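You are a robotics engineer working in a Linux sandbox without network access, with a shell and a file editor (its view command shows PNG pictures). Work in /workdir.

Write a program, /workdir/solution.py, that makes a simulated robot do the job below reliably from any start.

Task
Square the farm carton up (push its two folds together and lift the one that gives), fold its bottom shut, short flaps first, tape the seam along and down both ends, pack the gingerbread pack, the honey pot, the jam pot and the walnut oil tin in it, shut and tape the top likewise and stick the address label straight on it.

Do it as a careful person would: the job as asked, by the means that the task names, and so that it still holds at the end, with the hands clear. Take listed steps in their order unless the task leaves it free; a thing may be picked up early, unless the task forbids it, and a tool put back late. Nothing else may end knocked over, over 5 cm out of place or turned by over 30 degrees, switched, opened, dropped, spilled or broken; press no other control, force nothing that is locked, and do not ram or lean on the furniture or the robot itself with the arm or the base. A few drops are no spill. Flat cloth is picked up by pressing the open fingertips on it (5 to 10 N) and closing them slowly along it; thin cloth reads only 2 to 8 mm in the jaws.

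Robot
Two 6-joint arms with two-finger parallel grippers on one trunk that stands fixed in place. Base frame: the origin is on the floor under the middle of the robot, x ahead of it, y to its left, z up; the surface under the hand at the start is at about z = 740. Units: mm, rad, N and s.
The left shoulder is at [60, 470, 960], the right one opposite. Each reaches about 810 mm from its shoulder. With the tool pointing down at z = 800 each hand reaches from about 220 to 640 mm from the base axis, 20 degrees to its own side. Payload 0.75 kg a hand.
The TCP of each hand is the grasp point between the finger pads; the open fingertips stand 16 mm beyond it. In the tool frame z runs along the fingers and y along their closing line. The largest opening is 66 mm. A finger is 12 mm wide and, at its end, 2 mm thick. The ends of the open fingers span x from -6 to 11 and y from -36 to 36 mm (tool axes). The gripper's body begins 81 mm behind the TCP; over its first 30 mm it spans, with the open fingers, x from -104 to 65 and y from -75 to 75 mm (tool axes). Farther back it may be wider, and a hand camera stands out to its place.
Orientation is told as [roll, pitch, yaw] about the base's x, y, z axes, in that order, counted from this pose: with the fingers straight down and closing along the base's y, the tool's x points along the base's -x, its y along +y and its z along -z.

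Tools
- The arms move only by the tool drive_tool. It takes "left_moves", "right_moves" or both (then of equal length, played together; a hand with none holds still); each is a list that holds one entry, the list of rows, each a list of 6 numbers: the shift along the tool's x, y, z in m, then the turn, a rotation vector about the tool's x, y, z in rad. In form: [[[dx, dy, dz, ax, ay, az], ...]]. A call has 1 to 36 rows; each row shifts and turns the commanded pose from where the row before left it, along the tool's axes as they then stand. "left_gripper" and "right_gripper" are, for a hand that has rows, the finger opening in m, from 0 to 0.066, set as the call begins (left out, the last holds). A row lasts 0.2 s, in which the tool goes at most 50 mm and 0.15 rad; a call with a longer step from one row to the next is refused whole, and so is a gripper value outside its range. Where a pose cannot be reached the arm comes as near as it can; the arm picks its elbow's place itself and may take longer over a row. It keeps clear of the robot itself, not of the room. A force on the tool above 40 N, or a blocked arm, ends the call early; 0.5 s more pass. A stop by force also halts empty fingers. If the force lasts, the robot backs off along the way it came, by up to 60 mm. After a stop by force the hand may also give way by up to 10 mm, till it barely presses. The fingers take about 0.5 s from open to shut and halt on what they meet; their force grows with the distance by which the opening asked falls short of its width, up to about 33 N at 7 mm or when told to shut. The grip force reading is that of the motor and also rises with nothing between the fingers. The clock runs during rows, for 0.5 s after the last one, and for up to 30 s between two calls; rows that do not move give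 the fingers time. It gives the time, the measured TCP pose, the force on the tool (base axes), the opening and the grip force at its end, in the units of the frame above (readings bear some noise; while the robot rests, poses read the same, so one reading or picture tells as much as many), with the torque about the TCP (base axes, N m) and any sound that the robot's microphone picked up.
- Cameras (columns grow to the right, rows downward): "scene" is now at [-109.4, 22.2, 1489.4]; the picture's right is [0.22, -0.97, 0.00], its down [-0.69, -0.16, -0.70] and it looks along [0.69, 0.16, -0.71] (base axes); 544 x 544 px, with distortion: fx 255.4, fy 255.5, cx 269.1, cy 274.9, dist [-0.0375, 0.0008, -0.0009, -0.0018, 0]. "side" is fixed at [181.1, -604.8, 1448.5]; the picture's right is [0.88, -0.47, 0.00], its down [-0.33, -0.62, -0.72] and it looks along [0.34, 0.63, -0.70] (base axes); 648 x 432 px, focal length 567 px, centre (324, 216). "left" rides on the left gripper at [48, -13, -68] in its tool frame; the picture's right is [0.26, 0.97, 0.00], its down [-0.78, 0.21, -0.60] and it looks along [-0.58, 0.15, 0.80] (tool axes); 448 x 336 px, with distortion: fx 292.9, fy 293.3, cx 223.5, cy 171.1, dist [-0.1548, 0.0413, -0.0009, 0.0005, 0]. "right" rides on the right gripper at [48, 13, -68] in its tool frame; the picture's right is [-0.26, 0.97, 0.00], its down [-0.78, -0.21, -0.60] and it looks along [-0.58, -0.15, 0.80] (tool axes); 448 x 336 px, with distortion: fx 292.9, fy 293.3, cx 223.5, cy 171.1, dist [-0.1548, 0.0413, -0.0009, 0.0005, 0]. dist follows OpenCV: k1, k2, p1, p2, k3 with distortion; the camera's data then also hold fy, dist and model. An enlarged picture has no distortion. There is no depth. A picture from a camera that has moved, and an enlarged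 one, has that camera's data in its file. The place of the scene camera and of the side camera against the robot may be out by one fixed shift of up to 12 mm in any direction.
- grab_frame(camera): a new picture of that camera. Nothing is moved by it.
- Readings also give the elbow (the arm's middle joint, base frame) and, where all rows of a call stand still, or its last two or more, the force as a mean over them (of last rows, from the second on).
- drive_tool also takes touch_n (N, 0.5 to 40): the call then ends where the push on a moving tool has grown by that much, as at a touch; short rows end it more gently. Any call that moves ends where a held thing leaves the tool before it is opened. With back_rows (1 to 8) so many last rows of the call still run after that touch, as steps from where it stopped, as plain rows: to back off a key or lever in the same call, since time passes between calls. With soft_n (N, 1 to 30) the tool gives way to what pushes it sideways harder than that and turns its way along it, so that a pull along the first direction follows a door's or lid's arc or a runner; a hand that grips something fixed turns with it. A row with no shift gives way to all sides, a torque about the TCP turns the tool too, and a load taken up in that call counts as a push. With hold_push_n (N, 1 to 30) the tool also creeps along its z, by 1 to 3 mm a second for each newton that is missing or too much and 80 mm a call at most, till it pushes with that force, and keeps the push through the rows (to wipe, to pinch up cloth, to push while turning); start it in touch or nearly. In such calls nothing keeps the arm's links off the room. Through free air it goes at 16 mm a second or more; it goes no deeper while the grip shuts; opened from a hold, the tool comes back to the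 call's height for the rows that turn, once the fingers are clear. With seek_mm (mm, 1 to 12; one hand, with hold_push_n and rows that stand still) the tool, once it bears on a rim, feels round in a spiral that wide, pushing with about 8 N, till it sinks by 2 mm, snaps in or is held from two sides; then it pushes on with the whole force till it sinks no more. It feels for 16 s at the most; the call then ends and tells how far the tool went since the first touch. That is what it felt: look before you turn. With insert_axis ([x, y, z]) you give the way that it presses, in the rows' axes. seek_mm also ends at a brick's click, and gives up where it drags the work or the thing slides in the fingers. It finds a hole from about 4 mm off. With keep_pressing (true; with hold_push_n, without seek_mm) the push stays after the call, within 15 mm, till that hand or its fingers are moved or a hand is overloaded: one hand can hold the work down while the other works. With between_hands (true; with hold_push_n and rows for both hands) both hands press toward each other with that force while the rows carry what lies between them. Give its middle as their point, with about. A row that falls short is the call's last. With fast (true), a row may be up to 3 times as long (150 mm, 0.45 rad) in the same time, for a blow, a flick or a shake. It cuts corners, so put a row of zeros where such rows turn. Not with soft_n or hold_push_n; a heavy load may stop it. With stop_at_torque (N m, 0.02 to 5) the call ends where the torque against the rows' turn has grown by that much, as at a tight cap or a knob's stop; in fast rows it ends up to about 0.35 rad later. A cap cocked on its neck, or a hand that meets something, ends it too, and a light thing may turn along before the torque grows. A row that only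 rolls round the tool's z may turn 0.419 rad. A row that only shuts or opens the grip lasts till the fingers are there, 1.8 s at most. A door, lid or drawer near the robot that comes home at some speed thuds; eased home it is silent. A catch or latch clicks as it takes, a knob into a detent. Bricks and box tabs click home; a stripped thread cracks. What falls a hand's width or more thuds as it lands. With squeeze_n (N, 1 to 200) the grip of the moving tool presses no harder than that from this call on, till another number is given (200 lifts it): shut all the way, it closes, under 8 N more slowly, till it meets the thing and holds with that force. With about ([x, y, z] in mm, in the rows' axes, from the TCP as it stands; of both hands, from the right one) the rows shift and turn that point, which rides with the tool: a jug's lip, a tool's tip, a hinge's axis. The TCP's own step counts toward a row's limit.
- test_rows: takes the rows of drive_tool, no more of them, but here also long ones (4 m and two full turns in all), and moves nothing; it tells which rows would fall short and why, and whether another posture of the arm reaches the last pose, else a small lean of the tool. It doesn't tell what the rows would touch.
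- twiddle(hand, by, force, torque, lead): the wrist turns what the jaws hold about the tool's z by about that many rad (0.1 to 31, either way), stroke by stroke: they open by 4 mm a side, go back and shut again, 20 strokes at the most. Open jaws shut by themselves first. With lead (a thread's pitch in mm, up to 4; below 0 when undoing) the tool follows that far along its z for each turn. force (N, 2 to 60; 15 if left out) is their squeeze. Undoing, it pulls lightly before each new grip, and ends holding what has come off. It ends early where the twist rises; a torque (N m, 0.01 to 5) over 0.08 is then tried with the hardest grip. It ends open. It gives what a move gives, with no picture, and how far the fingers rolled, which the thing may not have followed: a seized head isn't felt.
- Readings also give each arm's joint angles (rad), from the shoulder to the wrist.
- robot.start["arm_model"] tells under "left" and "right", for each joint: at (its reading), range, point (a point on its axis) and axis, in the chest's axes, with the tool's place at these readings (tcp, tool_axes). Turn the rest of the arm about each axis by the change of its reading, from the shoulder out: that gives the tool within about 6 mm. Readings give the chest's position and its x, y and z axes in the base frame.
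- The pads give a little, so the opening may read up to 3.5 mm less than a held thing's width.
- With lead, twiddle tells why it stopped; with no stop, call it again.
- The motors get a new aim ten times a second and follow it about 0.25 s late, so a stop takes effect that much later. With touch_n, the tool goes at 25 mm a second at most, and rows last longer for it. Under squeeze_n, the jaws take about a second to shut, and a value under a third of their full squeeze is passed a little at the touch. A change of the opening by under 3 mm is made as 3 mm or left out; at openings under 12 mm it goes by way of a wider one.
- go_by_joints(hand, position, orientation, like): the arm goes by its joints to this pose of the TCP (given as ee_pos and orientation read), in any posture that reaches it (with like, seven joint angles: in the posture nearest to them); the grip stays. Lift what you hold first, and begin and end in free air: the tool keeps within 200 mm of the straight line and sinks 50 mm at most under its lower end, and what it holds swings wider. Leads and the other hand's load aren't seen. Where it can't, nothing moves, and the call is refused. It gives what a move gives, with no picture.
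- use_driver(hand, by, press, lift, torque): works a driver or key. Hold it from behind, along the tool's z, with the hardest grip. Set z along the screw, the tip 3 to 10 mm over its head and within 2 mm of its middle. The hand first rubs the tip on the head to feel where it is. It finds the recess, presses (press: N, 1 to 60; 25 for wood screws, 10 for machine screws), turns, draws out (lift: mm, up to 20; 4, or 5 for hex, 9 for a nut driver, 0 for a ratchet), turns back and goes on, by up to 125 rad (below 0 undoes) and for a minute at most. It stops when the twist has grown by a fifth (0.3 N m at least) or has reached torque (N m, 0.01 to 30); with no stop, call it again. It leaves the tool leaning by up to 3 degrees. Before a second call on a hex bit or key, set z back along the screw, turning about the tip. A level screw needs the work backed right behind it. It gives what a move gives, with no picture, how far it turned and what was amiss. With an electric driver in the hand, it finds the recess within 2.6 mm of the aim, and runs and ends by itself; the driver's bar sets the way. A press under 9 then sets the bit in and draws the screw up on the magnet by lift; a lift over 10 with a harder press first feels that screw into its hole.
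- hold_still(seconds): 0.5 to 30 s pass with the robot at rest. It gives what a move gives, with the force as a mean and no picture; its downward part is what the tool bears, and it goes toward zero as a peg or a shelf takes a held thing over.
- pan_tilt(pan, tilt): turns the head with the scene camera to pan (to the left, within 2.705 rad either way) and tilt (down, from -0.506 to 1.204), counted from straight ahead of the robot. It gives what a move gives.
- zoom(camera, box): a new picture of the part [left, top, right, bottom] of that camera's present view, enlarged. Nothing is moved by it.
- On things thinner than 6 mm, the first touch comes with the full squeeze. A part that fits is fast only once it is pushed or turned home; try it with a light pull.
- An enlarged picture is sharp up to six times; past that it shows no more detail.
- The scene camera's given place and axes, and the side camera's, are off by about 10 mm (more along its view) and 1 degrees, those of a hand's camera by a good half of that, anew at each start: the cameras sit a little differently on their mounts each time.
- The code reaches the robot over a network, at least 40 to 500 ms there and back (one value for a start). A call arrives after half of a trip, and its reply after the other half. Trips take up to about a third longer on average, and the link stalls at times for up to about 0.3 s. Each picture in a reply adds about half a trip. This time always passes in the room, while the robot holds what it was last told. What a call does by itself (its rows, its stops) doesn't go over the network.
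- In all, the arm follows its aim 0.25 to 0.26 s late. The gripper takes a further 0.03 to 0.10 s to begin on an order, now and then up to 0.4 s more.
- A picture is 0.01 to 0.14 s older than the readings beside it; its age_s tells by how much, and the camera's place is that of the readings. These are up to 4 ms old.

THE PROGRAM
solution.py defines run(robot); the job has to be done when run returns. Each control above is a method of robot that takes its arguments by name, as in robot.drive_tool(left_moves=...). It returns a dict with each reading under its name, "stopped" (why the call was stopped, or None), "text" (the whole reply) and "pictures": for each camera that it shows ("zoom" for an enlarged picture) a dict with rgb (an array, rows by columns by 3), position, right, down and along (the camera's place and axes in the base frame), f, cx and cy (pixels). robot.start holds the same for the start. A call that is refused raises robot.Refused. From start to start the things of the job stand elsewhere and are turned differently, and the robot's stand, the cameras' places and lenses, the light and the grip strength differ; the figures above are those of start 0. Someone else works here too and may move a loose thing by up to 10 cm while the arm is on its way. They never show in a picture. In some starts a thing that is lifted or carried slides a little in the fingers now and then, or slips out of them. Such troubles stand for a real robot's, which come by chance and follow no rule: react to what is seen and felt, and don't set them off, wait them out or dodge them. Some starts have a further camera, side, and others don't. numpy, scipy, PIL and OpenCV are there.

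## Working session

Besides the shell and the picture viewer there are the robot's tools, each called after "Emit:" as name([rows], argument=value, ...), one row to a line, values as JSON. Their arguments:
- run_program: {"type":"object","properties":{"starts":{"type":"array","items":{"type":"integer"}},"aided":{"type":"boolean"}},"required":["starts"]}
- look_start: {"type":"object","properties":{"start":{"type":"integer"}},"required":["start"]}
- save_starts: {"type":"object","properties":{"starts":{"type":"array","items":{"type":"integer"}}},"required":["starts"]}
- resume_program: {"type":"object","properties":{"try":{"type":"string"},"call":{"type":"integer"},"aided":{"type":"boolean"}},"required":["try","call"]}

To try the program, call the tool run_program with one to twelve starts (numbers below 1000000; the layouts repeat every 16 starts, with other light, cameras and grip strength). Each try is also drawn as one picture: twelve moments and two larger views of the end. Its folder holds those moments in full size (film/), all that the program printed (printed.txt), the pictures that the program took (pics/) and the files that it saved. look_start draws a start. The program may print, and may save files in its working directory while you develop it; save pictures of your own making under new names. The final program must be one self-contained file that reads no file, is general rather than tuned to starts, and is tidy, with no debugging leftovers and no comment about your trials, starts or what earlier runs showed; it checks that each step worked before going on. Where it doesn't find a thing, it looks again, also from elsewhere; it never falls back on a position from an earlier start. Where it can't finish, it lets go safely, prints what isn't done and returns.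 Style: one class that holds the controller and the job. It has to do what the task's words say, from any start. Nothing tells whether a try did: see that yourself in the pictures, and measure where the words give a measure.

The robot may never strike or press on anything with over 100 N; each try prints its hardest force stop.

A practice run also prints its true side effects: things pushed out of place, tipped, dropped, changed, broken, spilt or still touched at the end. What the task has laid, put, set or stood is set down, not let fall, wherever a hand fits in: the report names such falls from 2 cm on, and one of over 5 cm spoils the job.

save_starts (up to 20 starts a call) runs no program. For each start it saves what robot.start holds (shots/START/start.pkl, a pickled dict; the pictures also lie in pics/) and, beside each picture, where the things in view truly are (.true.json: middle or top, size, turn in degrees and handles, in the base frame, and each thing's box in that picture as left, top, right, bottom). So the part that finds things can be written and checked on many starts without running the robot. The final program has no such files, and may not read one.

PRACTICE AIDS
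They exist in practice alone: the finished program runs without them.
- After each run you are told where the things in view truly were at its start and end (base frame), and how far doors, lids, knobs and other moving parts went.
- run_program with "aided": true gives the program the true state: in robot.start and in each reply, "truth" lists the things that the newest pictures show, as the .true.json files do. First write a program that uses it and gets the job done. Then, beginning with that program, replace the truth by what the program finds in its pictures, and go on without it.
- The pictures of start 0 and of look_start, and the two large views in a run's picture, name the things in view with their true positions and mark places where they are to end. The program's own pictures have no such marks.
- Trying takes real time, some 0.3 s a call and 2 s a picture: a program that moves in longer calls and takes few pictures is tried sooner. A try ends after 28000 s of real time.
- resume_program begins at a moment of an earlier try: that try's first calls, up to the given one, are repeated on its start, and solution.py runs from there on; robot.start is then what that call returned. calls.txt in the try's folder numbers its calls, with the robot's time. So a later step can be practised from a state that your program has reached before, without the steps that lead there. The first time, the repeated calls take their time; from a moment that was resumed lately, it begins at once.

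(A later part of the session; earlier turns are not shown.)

```bash
cd /workdir && ls && ls sol dev tmp | head -120 && wc -l sol/* dev/*.py
```

```text
dev
pics
runs
shots
sol
solution.py
start0
tmp
dev:
b
design.py
dry.py
dry2.py
fit.py
fit2.py
fitcal.py
fric.py
harness.py
layouts.py
lib.py
mk
vis.py

sol:
a_head.py
m_control.py
p_square.py
r_tape.py
s_pack.py

tmp:
000_left.png
000_right.png
000_side.png
003_right.png
004_left.png
007_right.png
008_left.png
011_right.png
013_left.png
cal.pkl
crop.py
e.py
e1.py
e2.py
e3.py
exp.py
hand.py
ik.py
last.sh
log.pkl
m.png
marks.pkl
mo.py
mont.py
new.py
plat.py
scene.png
side.png
t1.py
t2.py
t3.py
t4.py
t5.py
t6.py
  148 sol/a_head.py
  133 sol/m_control.py
  176 sol/p_square.py
   57 sol/r_tape.py
   98 sol/s_pack.py
   48 dev/design.py
   48 dev/dry.py
   23 dev/dry2.py
   36 dev/fit.py
   31 dev/fit2.py
   24 dev/fitcal.py
   13 dev/fric.py
  116 dev/harness.py
   15 dev/layouts.py
  189 dev/lib.py
   19 dev/vis.py
 1174 total
```

```bash
cd /workdir && cat sol/a_head.py sol/m_control.py
```

```text
"""Squares up the farm carton, shuts and tapes it, packs it and sticks the label on.

Poses are 4 x 4 matrices in the base frame; lengths are in mm, angles in degrees, joints in rad.
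"""
import cv2
import numpy as np
from scipy.optimize import least_squares
from scipy.spatial.transform import Rotation

SIDE = {"left": 1, "right": -1}
OTHER = {"left": "right", "right": "left"}
TABLE = 740.0

# The arm.
UPPER_ARM, FOREARM, HAND, ELBOW_BEND = 305.9, 300.0, 199.8, 0.196
JOINT_LOW = np.array([-3.054, -1.815, 0.035, -3.054, -1.833, -3.054])
JOINT_HIGH = np.array([3.054, 1.222, 3.107, 3.054, 2.199, 3.054])
JOINT_FRICTION = np.array([5.0, 10.5, 9.0, 6.0, 6.5, 5.0]) / 1000       # rad
FRICTION_BY_TORQUE = np.array([0, 1.2, 0, 0, 0, 0]) / 1000              # rad per N m
SAG_BY_OWN_WEIGHT = np.array([0, 3.2, 1.7, 0, 0, 0]) / 1000             # rad per N m
SAG_BY_LOAD = np.array([0, 5.0, 1.5, 23.0, 9.0, 60.0]) / 1000           # rad per N m

# The carton: half length and half width between the creases, wall height, flap length.
LONG, WIDE, WALL, FLAP = 110.0, 80.0, 111.0, 80.0

# The tape gun: where it is held, from its roller, and its weight (kg) with its place in the tool frame.
GUN_GRASP, GUN_LOAD, ROLLER = (-196, 33, 0), (0.45, (-55, 10, 45)), 12.5


class Failed(Exception):
    """A step of the job could not be done."""


def shift(x=0.0, y=0.0, z=0.0):
    pose = np.eye(4)
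    pose[:3, 3] = x, y, z
    return pose


def turn(axis, degrees):
    i, j = {"x": (1, 2), "y": (2, 0), "z": (0, 1)}[axis]
    pose = np.eye(4)
    pose[i, i] = pose[j, j] = np.cos(np.radians(degrees))
    pose[j, i] = np.sin(np.radians(degrees))
    pose[i, j] = -pose[j, i]
    return pose


def place(x, y, z=TABLE, yaw=0.0):
    return shift(x, y, z) @ turn("z", yaw)


def yaw_of(pose):
    return np.degrees(np.arctan2(pose[1, 0], pose[0, 0]))


def wrap(degrees, period=360.0):
    return (degrees + period / 2) % period - period / 2


def sin(degrees):
    return np.sin(np.radians(degrees))


def cos(degrees):
    return np.cos(np.radians(degrees))


def apply(pose, points):
    return np.asarray(points, float) @ pose[:3, :3].T + pose[:3, 3]


def rotation_vector(pose):
    return Rotation.from_matrix(pose[:3, :3]).as_rotvec()


def blend(a, b, share):
    """The pose that lies by this share of the way from a to b."""
    pose = shift(*(a[:3, 3] + share * (b[:3, 3] - a[:3, 3])))
    pose[:3, :3] = a[:3, :3] @ Rotation.from_rotvec(share * rotation_vector(inv(a) @ b)).as_matrix()
    return pose


inv = np.linalg.inv
DOWN = np.diag([-1.0, 1.0, -1.0, 1.0])      # fingers down, closing along y, TCP at the origin
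TIP = DOWN @ shift(z=-16)                   # the same with the fingertips at the origin

# For each thing to pack: the hand, its height, the hand's pitch, the squeeze (N), its place on the
# carton's floor, and how far aside from there it is lowered, so that the hand passes the flaps.
FLOOR = 8.0
GOODS = {
    "gingerbread pack": ("left", 42, 0, 6, shift(-22, -46, 7) @ turn("x", -18), (0, 22)),
    "honey pot": ("right", 58, -22, 200, shift(60, 20), (-28, -4)),
    "jam pot": ("right", 58, 15, 200, shift(-62, 20), (28, -4)),
    "walnut oil tin": ("left", 69, 0, 200, shift(-1, 20) @ turn("z", 90), (0, 0)),
}


def arm_frames(hand, joints):
    """The frames after each of the six joints, and the tool pose."""
    a = np.degrees(joints) * [-SIDE[hand], 1, 1, -SIDE[hand], 1, -SIDE[hand]]
    links = (shift(60, 470 * SIDE[hand], 960), shift(),
             shift(UPPER_ARM * np.sin(ELBOW_BEND), 0, UPPER_ARM * np.cos(ELBOW_BEND)),
             shift(z=FOREARM), shift(), shift())
    frames = [np.eye(4)]
    for link, axis, angle in zip(links, "zyyzyz", a):
        frames.append(frames[-1] @ link @ turn(axis, angle))
    return np.array(frames[1:]), frames[-1] @ shift(z=HAND)


def solve_arm(hand, pose, near, margin=0.04):
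    """The joint angles for a tool pose that lie nearest to `near`, or None."""
    mirror = -SIDE[hand]
    wrist = pose[:3, 3] - HAND * pose[:3, 2] - (60, 470 * SIDE[hand], 960)
    cosine = (wrist @ wrist - UPPER_ARM ** 2 - FOREARM ** 2) / (2 * UPPER_ARM * FOREARM)
    if abs(cosine) > 0.985:
        return None
    bend = np.arccos(cosine)
    lean = (np.arctan2(np.hypot(*wrist[:2]), wrist[2])
            - np.arctan2(FOREARM * np.sin(bend), UPPER_ARM + FOREARM * np.cos(bend)))
    swing = np.arctan2(wrist[1], wrist[0])
    rest = (turn("z", np.degrees(swing)) @ turn("y", np.degrees(lean + bend))).T @ pose
    found = [np.array([mirror * swing, lean - ELBOW_BEND, bend + ELBOW_BEND,
                       mirror * np.arctan2(s * rest[1, 2], s * rest[0, 2]),
                       s * np.arccos(np.clip(rest[2, 2], -1, 1)),
                       mirror * np.arctan2(s * rest[2, 1], -s * rest[2, 0])]) for s in (1, -1)]
    found = [q for q in found if np.all(q > JOINT_LOW + margin) and np.all(q < JOINT_HIGH - margin)]
    return min(found, key=lambda q: np.abs(q - near).sum(), default=None)


def weight_torques(hand, joints, load):
    """The joint torques from the arm's own weight and from a load (kg, place in the tool frame)."""
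    frames, tool = arm_frames(hand, joints)
    points = frames[:, :3, 3]
    axes = np.array([frame[:3, i] * (-SIDE[hand] if i == 2 else 1)
                     for frame, i in zip(frames, (2, 1, 1, 2, 1, 2))])

    def torques(mass, centre, carriers):
        torque = np.sum(axes * np.cross(centre - points, (0, 0, -9.81e-3 * mass)), axis=1)
        return torque * (np.arange(6) < carriers)

    own = (torques(0.79, 0.3 * points[1] + 0.7 * points[2], 2)
           + torques(0.73, 0.38 * points[2] + 0.62 * points[3], 3)
           + torques(0.85, apply(tool, (-10, 0, -105)), 6))
    return own, torques(load[0], apply(tool, load[1]), 6)


NO_LOAD = (0.0, (0, 0, 0))


class CartonPacker:
    """The controller of both arms and the job."""

    def __init__(self, robot):
        self.robot = robot
        self.reading = dict(robot.start)
        self.heard = []
        self.aim = {hand: self.pose(hand) for hand in SIDE}
        self.sent = dict(self.aim)
        self.joints = {hand: self.measured_joints(hand) for hand in SIDE}
        self.heading = {hand: np.zeros(6) for hand in SIDE}
        self.load = {hand: NO_LOAD for hand in SIDE}

    # ---------------------------------------------------------------- moving

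    def call(self, control, **arguments):
        reply = getattr(self.robot, control)(**arguments)
        self.reading.update(reply)
        self.heard += [line for line in reply["text"].splitlines() if line.startswith("heard")]
        return reply

    def pose(self, hand):
        pose = shift(*self.reading[hand + "_ee_pos"])
        pose[:3, :3] = Rotation.from_euler("xyz", self.reading[hand + "_orientation"]).as_matrix()
        return pose @ DOWN

    def measured_joints(self, hand):
        return np.delete(self.reading[hand + "_joint angles"], 2)

    def width(self, hand):
        return self.reading[hand + "_width"]

    def command_for(self, hand, joints, heading):
        """The pose to command so that the soft joints, moving in `heading`, come to `joints`."""
        own, carried = weight_torques(hand, joints, self.load[hand])
        friction = JOINT_FRICTION + FRICTION_BY_TORQUE * np.abs(own + carried)
        sag = SAG_BY_OWN_WEIGHT * own + SAG_BY_LOAD * carried
        return arm_frames(hand, np.clip(joints + heading * friction - sag, JOINT_LOW, JOINT_HIGH))[1]

    def swing(self, hand, pose, near=None):
        """Goes by the joints through free air, which also makes the commanded pose known."""
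        joints = solve_arm(hand, pose, self.joints[hand] if near is None else np.array(near))
        if joints is None:
            raise Failed(f"the {hand} hand can't reach a pose")
        heading = np.clip((joints - self.joints[hand]) / 0.05, -1, 1)
        sent = self.command_for(hand, joints, heading)
        reply = self.call("go_by_joints", hand=hand, position=sent[:3, 3].tolist(),
                          orientation=Rotation.from_matrix((sent @ DOWN)[:3, :3]).as_euler("xyz").tolist(),
                          like=np.insert(joints, 2, 0).tolist())
        self.aim[hand], self.sent[hand], self.joints[hand], self.heading[hand] = pose, sent, joints, heading
        if reply["stopped"]:
            self.take_measured()
            raise Failed(f"the {hand} hand met something on its way")

    def flip_wrist(self, hand, point, pose, near):
        """Goes through the straight wrist to its other posture, keeping `point` (tool frame) on its way."""
        first, last = self.joints[hand], solve_arm(hand, pose, np.array(near))
        if last is None:
            raise Failed(f"the {hand} hand can't reach a pose")
        start, end = apply(self.aim[hand], point), apply(pose, point)
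        path = []
        for share in np.linspace(0, 1, 21)[1:]:
            joints, goal = first + share * (last - first), start + share * (end - start)
            joints[:3] = least_squares(lambda arm: apply(arm_frames(hand, [*arm, *joints[3:]])[1], point) - goal,
                                       joints[:3]).x
            path.append(arm_frames(hand, joints)[1])
        return self.move(**{hand: path}, step=45)

    def take_measured(self):
        for hand in SIDE:
            self.aim[hand] = self.sent[hand] = self.pose(hand)
            self.joints[hand] = self.measured_joints(hand)
            self.heading[hand] = np.zeros(6)

    def sample(self, paths, step):
        """Cuts the hands' paths, which are played together, into the poses of single rows."""
        count = max(len(path) for path in paths.values())
        poses = {hand: [self.aim[hand]] for hand in paths}
        for i in range(count):
            legs = {hand: (poses[hand][-1], path[min(i, len(path) - 1)]) for hand, path in paths.items()}
            rows = max(max(np.linalg.norm(b[:3, 3] - a[:3, 3]) / step,
                           np.linalg.norm(rotation_vector(inv(a) @ b)) / np.clip(step / 120, 0, max(0.1, step / 350)))
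                       for a, b in legs.values())
            rows = max(1, int(np.ceil(rows - 0.01)))
            for hand, (a, b) in legs.items():
                poses[hand] += [blend(a, b, (k + 1) / rows) for k in range(rows)]
        return {hand: samples[1:] for hand, samples in poses.items()}

    def plan_rows(self, hand, poses):
        """For each pose the state that the hand is in once it is there."""
        joints, heading, states = self.joints[hand], self.heading[hand], []
        for pose in poses:
            after = solve_arm(hand, pose, joints)
            if after is None or np.abs(after - joints).max() > 1.2:
                raise Failed(f"the {hand} hand can't reach {pose[:3, 3].round()}")
            heading = np.clip(heading + (after - joints) / 0.004, -1, 1)
            joints = after
            states.append((pose, self.command_for(hand, joints, heading), joints, heading))
        return states

    def move(self, left=None, right=None, step=30.0, grip=None, wait=0, **options):
        """Moves through a pose or a list of poses, `step` mm a row. False if a force stopped it."""
        paths = {hand: path if isinstance(path, list) else [path]
                 for hand, path in (("left", left), ("right", right)) if path is not None}
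        states = {hand: self.plan_rows(hand, poses + poses[-1:] * wait)
                  for hand, poses in self.sample(paths, step).items()}
        rows = {hand: [] for hand in paths}
        for now in zip(*states.values()):
            legs = [(self.sent[hand], state[1]) for hand, state in zip(paths, now)]
            parts = 1 + int(max(max(np.linalg.norm(b[:3, 3] - a[:3, 3]) / 49,
                                    np.linalg.norm(rotation_vector(inv(a) @ b)) / 0.147) for a, b in legs))
            for hand, state, (a, b) in zip(paths, now, legs):
                for k in range(parts):
                    change = inv(blend(a, b, k / parts)) @ blend(a, b, (k + 1) / parts)
                    rows[hand].append([*(change[:3, 3] / 1000).tolist(), *rotation_vector(change).tolist()])
                self.aim[hand], self.sent[hand], self.joints[hand], self.heading[hand] = state
        options.update({hand + "_gripper": opening / 1000 for hand, opening in (grip or {}).items()})
        for first in range(0, len(next(iter(rows.values()))), 36):
            reply = self.call("drive_tool", **options,
                              **{hand + "_moves": [rows[hand][first:first + 36]] for hand in paths})
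            if reply["stopped"] or any("out of reach" in key for key in reply):
                self.take_measured()
                return False
        return True

    def both(self, poses_of, **options):
        """Moves both hands; `poses_of` gives a hand's path from its side, +1 or -1."""
        return self.move(poses_of(1), poses_of(-1), **options)

    def grip(self, wait=3, **openings):
        return self.move(**{hand: self.aim[hand] for hand in openings}, grip=openings, wait=wait)
```

```bash
cd /workdir && cat sol/p_square.py sol/r_tape.py sol/s_pack.py
```

```text
    # ---------------------------------------------------------------- squaring up

    def fold_pose(self, flat, side, y, z, lean):
        """Shut fingers with their tips at (y, z) across the lying carton, leaning outward."""
        return flat @ shift(-10, y, z) @ turn("x", -side * lean) @ TIP

    def pry_open(self, flat, height):
        """Pushes the two folds together and lifts the right one a little."""
        def left(y, z):
            return self.fold_pose(flat, 1, y, z, 35)

        def right(y, z):
            return self.fold_pose(flat, -1, y, z, 30)

        self.move(left(122, 130), right(-288, 130), grip={"left": 0, "right": 0})
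        self.move(left(122, 22), right(-288, 22), step=25)
        self.move(left(122, -10), right(-288, -10), step=8, wait=1)
        z = self.pose("right")[2, 3] - right(-288, 0)[2, 3] + height
        self.move(right=[right(-288, z + 8), right(-282, z)], step=5)
        self.move(right=right(-262, z), step=5)
        self.move(right=right(-238, z), step=3, wait=2)
        self.move(right=[right(-236, z + 15), right(-232, z + 35)], step=4, wait=2)

    def overfold(self, flat):
        """Raises the right fold till the carton is square, then folds it past square and back."""
        def right(angle, inward):
            radius = 2 * WIDE - inward
            return self.fold_pose(flat, -1, -LONG - radius * cos(angle), 3 + radius * sin(angle), 25)

        def left(angle):
            return self.fold_pose(flat, 1, 221 * cos(angle) - LONG, 6 + 221 * sin(angle), min(60, 35 + 0.8 * angle))

        self.move(right=[right(*at) for at in ((22, 15), (32, 10), (45, 6), (55, 4), (65, 2), (75, 0), (84, 0))], step=8)
        self.move(left=[left(angle) for angle in range(4, 48, 6)], step=7, wait=1)
        self.move(left=[left(angle) for angle in range(40, 9, -6)], step=7)
        self.move(left=shift(y=2, z=-38) @ self.aim["left"], right=shift(y=22) @ self.aim["right"], step=5)
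        self.move(right=[shift(y=-4, z=8) @ self.aim["right"], shift(y=-30, z=60) @ self.aim["right"]], step=5)
        self.move(left=[shift(y=30, z=15) @ self.aim["left"], shift(y=70, z=200) @ self.aim["left"]], step=20)

    def flap_pinch(self, middle, y, back=0.0):
        return middle @ shift(y=y) @ turn("y", -52) @ DOWN @ shift(z=-back)

    def stand_up(self, before, middle, half, corner, spot):
        """Pinches the two upright flaps of the lying carton, `half` from `middle`, and stands it at `spot`.

        The hands come in by way of `before`. The far lower edge lies `corner` behind and below the pinch.
        """
        self.both(lambda s: self.flap_pinch(before, s * half, 70), grip={"left": 66, "right": 66}, step=25)
        self.both(lambda s: self.flap_pinch(middle, s * half), step=14)
        self.grip(left=0, right=0)
        way = []
        for pitch in range(0, 91, 10):
            pose = blend(middle, spot, min(1, pitch / 70))
            pose[2, 3] = TABLE + corner[0] * sin(pitch) + corner[1] * cos(pitch) + (20 if pitch < 80 else 10)
            way.append(pose @ turn("y", pitch))
        self.both(lambda s: [self.flap_pinch(pose, s * half) for pose in way], step=14)
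        self.both(lambda s: self.flap_pinch(spot @ shift(z=corner[0] - 3) @ turn("y", 90), s * half), step=6)
        self.grip(left=50, right=50)
        self.both(lambda s: spot @ shift(5, s * half, corner[0] + 66) @ turn("y", 10) @ DOWN, step=15)

    def stand_bottom_up(self, flat, angle, spot):
        """Stands the squared tube, whose side walls lean at `angle`, on its top flaps."""
        def between_flaps(up):
            return flat @ shift(-113, -up * cos(angle), 3 + up * sin(angle))

        middle = between_flaps(90)
        before = shift(*(between_flaps(125)[:2, 3] - middle[:2, 3])) @ middle
        self.both(lambda s: shift(z=140) @ self.flap_pinch(before, s * LONG, 70))
        self.stand_up(before, middle, LONG, (249, 92), spot @ shift(10))

    # ---------------------------------------------------------------- the bottom

    def short_flap_tip(self, rim, side, x, pitch, y, z, lean):
        """Shut fingers at a short flap; `rim` lies in the middle of the opening, the seam along its y."""
        return rim @ shift(x, side * y, z) @ turn("y", pitch) @ turn("x", -side * lean) @ TIP

    def crease_short_flap(self, rim, hand):
        """Folds one short flap in while the other hand holds the near long flap.

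        The open tube shears at a light push, so the push acts close to the held wall. The long
        flap is held leaning outward, or the short one would catch on its edge.
        """
        side, holder = SIDE[hand], OTHER[hand]

        def hold(z):
            return rim @ shift(-WIDE - 2, -side * 62) @ turn("y", -9) @ shift(z=z) @ turn("z", -side * 90) @ DOWN

        def tips(*path):
            return [self.short_flap_tip(rim, side, -61 + max(0, -at[1]), 17, *at) for at in path]

        self.move(**{holder: hold(135), hand: tips((150, 125, 40))}, grip={holder: 50, hand: 0})
        self.move(**{holder: hold(58), hand: tips((140, 68, 40))}, step=15)
        self.grip(**{holder: 0})
        self.move(**{hand: tips((114, 68, 40), (90, 66, 38), (70, 55, 35), (56, 40, 32), (47, 23, 28), (44, 2, 26),
                                (46, -14, 24), (50, -26, 22))}, step=9, wait=1)
        self.move(**{hand: tips((46, 10, 26), (60, 58, 30), (130, 125, 30))}, step=14)
        self.grip(**{holder: 50})
        self.move(**{holder: hold(135)}, step=20)

    def lock_short_flaps(self, rim, far):
        """Folds both short flaps past level, and the far long flap, now at `far`, over them.

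        A long flap jams on short flaps that have sprung back, so the right hand keeps both down
        with its open fingers meanwhile. Afterwards the long flap keeps them down by itself.
        """
        def left(y, z):
            return self.short_flap_tip(rim, 1, 10, -8, y, z, 40)

        def right(y, z, lean, opening=44, x=10):
            """The outer fingertip is at (y, z)."""
            return self.short_flap_tip(rim, -1, x, -8, y, z, lean) @ shift(y=opening / 2 + 2)

        def corner(angle, back=0.0):
            return (rim @ shift(WIDE + 1, 0, 3) @ turn("y", -angle) @ shift(0, LONG - 6, 60)
                    @ turn("x", -72) @ turn("z", 90) @ DOWN @ shift(z=-back))

        self.move(left(130, 125), right(120, 125, 30), grip={"left": 0, "right": 44})
        self.move([left(90, 62), left(70, 28), left(64, 0), left(66, -17)],
                  [right(85, 62, 24), right(62, 30, 18), right(54, 0, 12), right(52, -32, 0)], step=9)
        self.move(right=right(30, -32, 0, x=-4), step=8)
        self.move(right=right(35, -32, 0, 66, -4), grip={"right": 66}, wait=2)
        self.move(left=[left(75, 10), left(170, 110)], step=15)
        self.move(left=corner(far, 70), grip={"left": 56})
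        self.move(left=corner(far), step=14)
        self.grip(left=0)
        self.move(left=[corner(angle) for angle in np.linspace(far, 48, 12)], step=9)
        self.move(right=right(2, -28, 0, 0, -10), grip={"right": 0}, wait=1)
        self.move(right=[right(2, 20, 8, 0, -12), right(15, 95, 25, 0, -8), right(160, 130, 25, 0)], step=14)
        self.move(left=[corner(angle) for angle in range(54, 83, 7)], step=9, wait=2)
        self.move(left=[corner(angle) for angle in range(73, 44, -7)], step=12)
        self.grip(left=30)
        self.move(left=corner(45, 70), step=14)

    def turn_by_flap(self, box, spot):
        """Carries the standing carton by its near long flap, so that the seam runs away from the robot."""
        def hold(pose, z):
            return pose @ shift(0, -WIDE - 2, z) @ DOWN

        self.move(left=place(300, 260, 1100) @ DOWN, right=hold(box, 320), grip={"right": 50})
        self.move(right=hold(box, 243), step=15)
        self.grip(right=0)
        self.move(right=[hold(blend(box, spot, k / 10), 262) for k in range(11)] + [hold(spot, 243)], step=14)

    def flap_pose(self, top, side, x, angle, radius, gap=0.0, lean=38.0, pitch=0.0):
        """Shut fingers outside a long flap that is folded in by `angle`. Flatter, they would dig into the card."""
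        y = WIDE - radius * sin(angle) + gap * cos(angle)
        return (top @ shift(x, side * y, radius * cos(angle) + gap * sin(angle)) @ turn("y", pitch)
                @ turn("x", -side * lean) @ TIP)

    def shut_long_flaps(self, top):
        """Shuts the left flap while the right hand still has the right one, then that one too."""
        def tips(side, *path):
            return [self.flap_pose(top, side, -60 - 20 * side, *at, pitch=5 - 15 * side) for at in path]

        self.move(left=tips(1, (30, 110, 60)), grip={"left": 0})
        self.move(left=tips(1, (35, 58, 20)), step=20)
        self.move(left=tips(1, (50, 56, 4), (70, 54, 2), (90, 52, 0), (90, 52, -14)), step=9)
        self.grip(right=50)
        self.move(right=shift(z=75) @ self.aim["right"], step=20)
        self.move(right=tips(-1, (0, 115, 45)), grip={"right": 0})
        self.move(right=tips(-1, (0, 58, 30)), step=20)
        self.move(right=tips(-1, (0, 58, 8), (20, 58, 8), (40, 58, 6), (55, 55, 4), (70, 50, 2), (90, 44, -7)), step=9)
        self.hold_seam(top)

    def seam_pose(self, top, z, opening=56, lean=0.0, pitch=28.0):
        """The left hand's outer fingertip on the left flap; upright and open, the other one is on the right flap."""
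        return (top @ shift(-80, 28, z) @ turn("y", -pitch) @ turn("x", -lean) @ TIP @ shift(y=-opening / 2))

    def hold_seam(self, top):
        """The left hand rights itself and opens, so that it keeps both long flaps down; the right hand leaves."""
        self.move(left=self.seam_pose(top, -4, 0, 22, 20), step=9)
        for opening in (19, 38, 56):
            self.move(left=self.seam_pose(top, -4, opening, 22, 20), grip={"left": opening})
        self.move(left=[self.seam_pose(top, -4), self.seam_pose(top, -8)], step=9)
        self.move(right=[shift(z=30) @ self.aim["right"], shift(y=-100, z=100) @ self.aim["right"]])

    # ---------------------------------------------------------------- the tape gun

    def take_gun(self, gun):
        """`gun` lies in the roller, its x from the handle to the roller, its y toward the roll."""
        grasp = gun @ shift(*GUN_GRASP) @ shift(z=-3) @ turn("y", -30) @ DOWN
        self.swing("right", shift(z=170) @ grasp)
        self.move(right=shift(z=60) @ grasp, grip={"right": 56})
        self.move(right=grasp, step=12)
        self.grip(right=0, wait=4)
        self.load["right"] = GUN_LOAD
        self.move(right=shift(z=50) @ grasp, step=10)
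        self.move(right=shift(z=200) @ grasp, step=20)
        self.gun_grip = shift(*GUN_GRASP) @ turn("y", -41) @ DOWN

    def gun_pose(self, top, x, z, steep, y=0.0):
        """The tool pose with the roller at (x, z) over the seam and the gun raised by `steep`."""
        return top @ shift(x, y, z) @ turn("y", steep) @ turn("x", 90) @ self.gun_grip

    def regard_roller(self, roller):
        """Turns the gun, as it is thought to lie in the hand, to where its roller is seen."""
        seen = apply(inv(self.pose("right")), roller)
        gun = inv(self.gun_grip)
        gun[:3, :3] = Rotation.align_vectors([seen], [gun[:3, 3]])[0].as_matrix() @ gun[:3, :3]
        gun[:3, 3] = seen
        self.gun_grip = inv(gun)

    def roll(self, top, *path, **options):
        return self.move(right=[self.gun_pose(top, *at) for at in path], **options)

    def lay_tape(self, top):
        """Rolls up the far wall, along the seam and down the near wall. The aim lies inside the carton."""
        self.roll(top, (147, -52, 89), step=12)
        self.roll(top, (100, -52, 89), step=5, wait=1)
        self.roll(top, (100, -2, 89), (112, 12, 86), (110, 20, 84), (101, 12, 82), (94, 1, 80), step=5)
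        self.roll(top, (-15, 1, 80), step=8)
        self.move(left=self.seam_pose(top, 30), step=12)
        self.move(left=[self.flap_pose(top, 1, -75, 90, 20, 35), self.flap_pose(top, 1, -40, 90, 28, 25),
                        self.flap_pose(top, 1, -40, 90, 28, -12)], grip={"left": 0}, step=14)
        self.roll(top, (-12, 38, 78), (-5, 42, 68), step=12)
        self.flip_wrist("right", inv(self.gun_grip)[:3, 3], self.gun_pose(top, 0, 42, 38), (1.5, -0.2, 2, 1.9, -0.5, 0.4))
        self.roll(top, (10, 25, 38), (10, -14, 38), step=6)
        self.roll(top, (-105, -14, 38), step=8)
        self.roll(top, (-122, -10, 38), (-136, -10, 38), (-126, -12, 38), (-94, -8, 38), step=5)
        self.roll(top, (-94, -48, 38), step=6, wait=1)
        self.roll(top, (-145, -48, 38), (-150, 60, 38), (-100, 110, 45), step=14)

    def put_gun_back(self, gun):
        grasp = gun @ shift(*GUN_GRASP) @ shift(z=-3) @ turn("y", -32) @ DOWN
        self.flip_wrist("right", (0, 0, 0), place(330, -330, 1120, 45) @ turn("y", -32) @ DOWN, (0.5, -0.5, 2, 0, 1, 0))
        self.move(right=shift(z=230) @ grasp)
        self.move(right=shift(z=45) @ grasp, step=18)
        self.move(right=shift(z=-2) @ grasp, step=5, wait=1)
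        self.load["right"] = NO_LOAD
        self.grip(right=50)
        self.move(right=grasp @ shift(z=-60), step=12)
        self.move(right=shift(z=200) @ grasp)

    # ---------------------------------------------------------------- turning over and packing

    def tip_over(self, box, spot):
        """Takes the carton between the fingertips of both hands and lays it on its far end at `spot`."""
        def tips(middle, side, roll, gap=0.0):
            return middle @ turn("y", roll - 20) @ shift(y=side * (WIDE + 4 + gap)) @ turn("x", -side * 52) @ TIP

        first, last = box @ shift(-28, 0, 123), spot @ shift(-13, 0, 142)
        for hand, side in SIDE.items():
            self.swing(hand, shift(z=130) @ tips(first, side, 15, 70), (0.7, 0.3, 2.1, 1.45, 0.6, -0.5))
        self.both(lambda s: tips(first, s, 0, 25), grip={"left": 0, "right": 0}, step=22)
        self.both(lambda s: tips(first, s, 0), step=6)
        way = [(shift(z=lift) @ blend(first, last, min(1, roll / 60)), roll) for lift, roll in
               ((0, 0), (0, 0), (30, 3), (65, 20), (75, 40), (70, 60), (50, 75), (10, 75), (-6, 75))]
        self.both(lambda s: [tips(middle, s, roll) for middle, roll in way], step=14, wait=1,
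                  between_hands=True, hold_push_n=10)
        self.both(lambda s: tips(last, s, 75, 35), step=8)
        self.both(lambda s: shift(z=110) @ tips(last, s, 30, 80))

    def turn_upright(self, lying, spot):
        """Takes the carton, lying on its end, by the long top flaps and stands it on its taped bottom."""
        middle = lying @ shift(-113, 0, 114)
        for hand, side in SIDE.items():
            self.swing(hand, shift(z=100) @ self.flap_pinch(middle, side * (WIDE + 2), 70), (0.9, -0.5, 2.3, 0, 0.6, 0.9))
        self.stand_up(middle, middle, WIDE + 2, (169, 116), spot)

    def splay_long_flaps(self, box):
        """Bends both long flaps outward till they lie level. They spring back half way and leave room for a hand."""
        def inner_tip(side, angle, radius, gap=0.0):
            y, z = WIDE + radius * sin(angle) - gap * cos(angle), WALL + 3 + radius * cos(angle) + gap * sin(angle)
            return box @ shift(0, side * (y + 34), z) @ TIP

        self.both(lambda s: inner_tip(s, 0, 125, 14), grip={"left": 66, "right": 66})
        self.both(lambda s: inner_tip(s, 0, 58, 14), step=18)
        self.both(lambda s: [inner_tip(s, angle, 58) for angle in range(0, 101, 10)], step=9, wait=1)
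        self.both(lambda s: [inner_tip(s, *at) for at in ((70, 60), (45, 62, 8), (20, 130))], step=16)

    def pick(self, hand, grasp, squeeze=200):
        self.swing(hand, shift(z=190) @ grasp)
        self.move(**{hand: shift(z=55) @ grasp}, grip={hand: 66})
        self.move(**{hand: grasp}, step=12)
        self.move(**{hand: grasp}, grip={hand: 0}, wait=6, squeeze_n=squeeze)
        self.move(**{hand: [shift(z=40) @ grasp, shift(z=1000 - grasp[2, 3]) @ grasp]}, step=22)

    def set_down(self, hand, grasp, aside=(0, 0)):
        """Lowers what the hand holds `aside` from its place, moves it there and lets go."""
        def above(z):
            return shift(*aside, z) @ grasp

        self.move(**{hand: above(1000 - grasp[2, 3])})
        self.move(**{hand: [above(16), shift(z=14) @ grasp]}, step=16)
        self.move(**{hand: shift(z=-4) @ grasp}, step=5, wait=1)
        self.move(**{hand: grasp}, grip={hand: min(66, self.width(hand) + 14)}, wait=3, squeeze_n=200)
        self.move(**{hand: [grasp @ shift(z=-30), above(70), above(1000 - grasp[2, 3])]}, step=20)

    def pack(self, name, good, box):
        """`good` lies on the table under the thing, its x along the longer side."""
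        hand, height, pitch, squeeze, spot, aside = GOODS[name]
        hold = shift(z=height - 4) @ turn("y", pitch) @ DOWN
        self.pick(hand, good @ hold, squeeze)
        self.set_down(hand, box @ shift(z=FLOOR) @ spot @ hold, aside)

    # ---------------------------------------------------------------- the top

    def shut_top(self, top):
        """Folds the short flaps in, traps both with the right hand's open fingers, and shuts the long ones."""
        rim = top @ turn("z", 90) @ shift(z=-4)

        def left(y, z):
            return self.short_flap_tip(rim, 1, 25, 0, y, z, 40) @ turn("z", 180)

        def right(y, z, opening=44):
            """The far fingertip is at (y, z)."""
            return rim @ shift(-40, opening / 2 + 2 - y, z) @ turn("z", 180) @ TIP

        def long_flap(side, *path):
            return [self.flap_pose(top, side, -55 - 20 * side, *at, pitch=12 - 8 * side) for at in path]

        self.swing("left", left(150, 125))
        self.swing("right", right(134, 125))
        self.move(left(140, 68), right(134, 68), grip={"left": 0, "right": 44}, step=12)
        self.move([left(*at) for at in ((114, 68), (90, 66), (70, 52), (62, 30), (62, 2), (66, -15))],
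                  [right(*at) for at in ((114, 68), (90, 64), (70, 52), (58, 30), (54, 0), (50, -27))], step=9)
        self.move(right=right(30, -29), step=8)
        self.move(right=right(35, -29, 66), grip={"right": 66}, wait=2)
        self.move(left=[left(75, 10), left(140, 110)], step=15)
        self.move(left=long_flap(1, (-45, 150, 10)))
        self.move(left=long_flap(1, (-70, 90, 0), (-72, 62, 0)), step=14)
        self.move(left=long_flap(1, *((angle, 58, 4) for angle in (-50, -30, -10, 10, 30, 45))), step=9)
        self.move(right=right(2, -24, 0), grip={"right": 0}, wait=1)
        self.move(right=shift(y=-15, z=130) @ self.aim["right"], step=16)
        self.move(left=long_flap(1, (55, 56, 4), (70, 54, 2), (90, 52, 0), (90, 52, -14)), step=9)
        self.swing("right", long_flap(-1, (-45, 150, 10))[0])
        self.move(right=long_flap(-1, (-70, 90, 0), (-72, 62, 0)), step=14)
        self.move(right=long_flap(-1, *((angle, 58, 6) for angle in (-50, -30, -10, 10, 30)),
                                  (55, 55, 4), (70, 50, 2), (90, 44, -7)), step=9)
        self.hold_seam(top)
```

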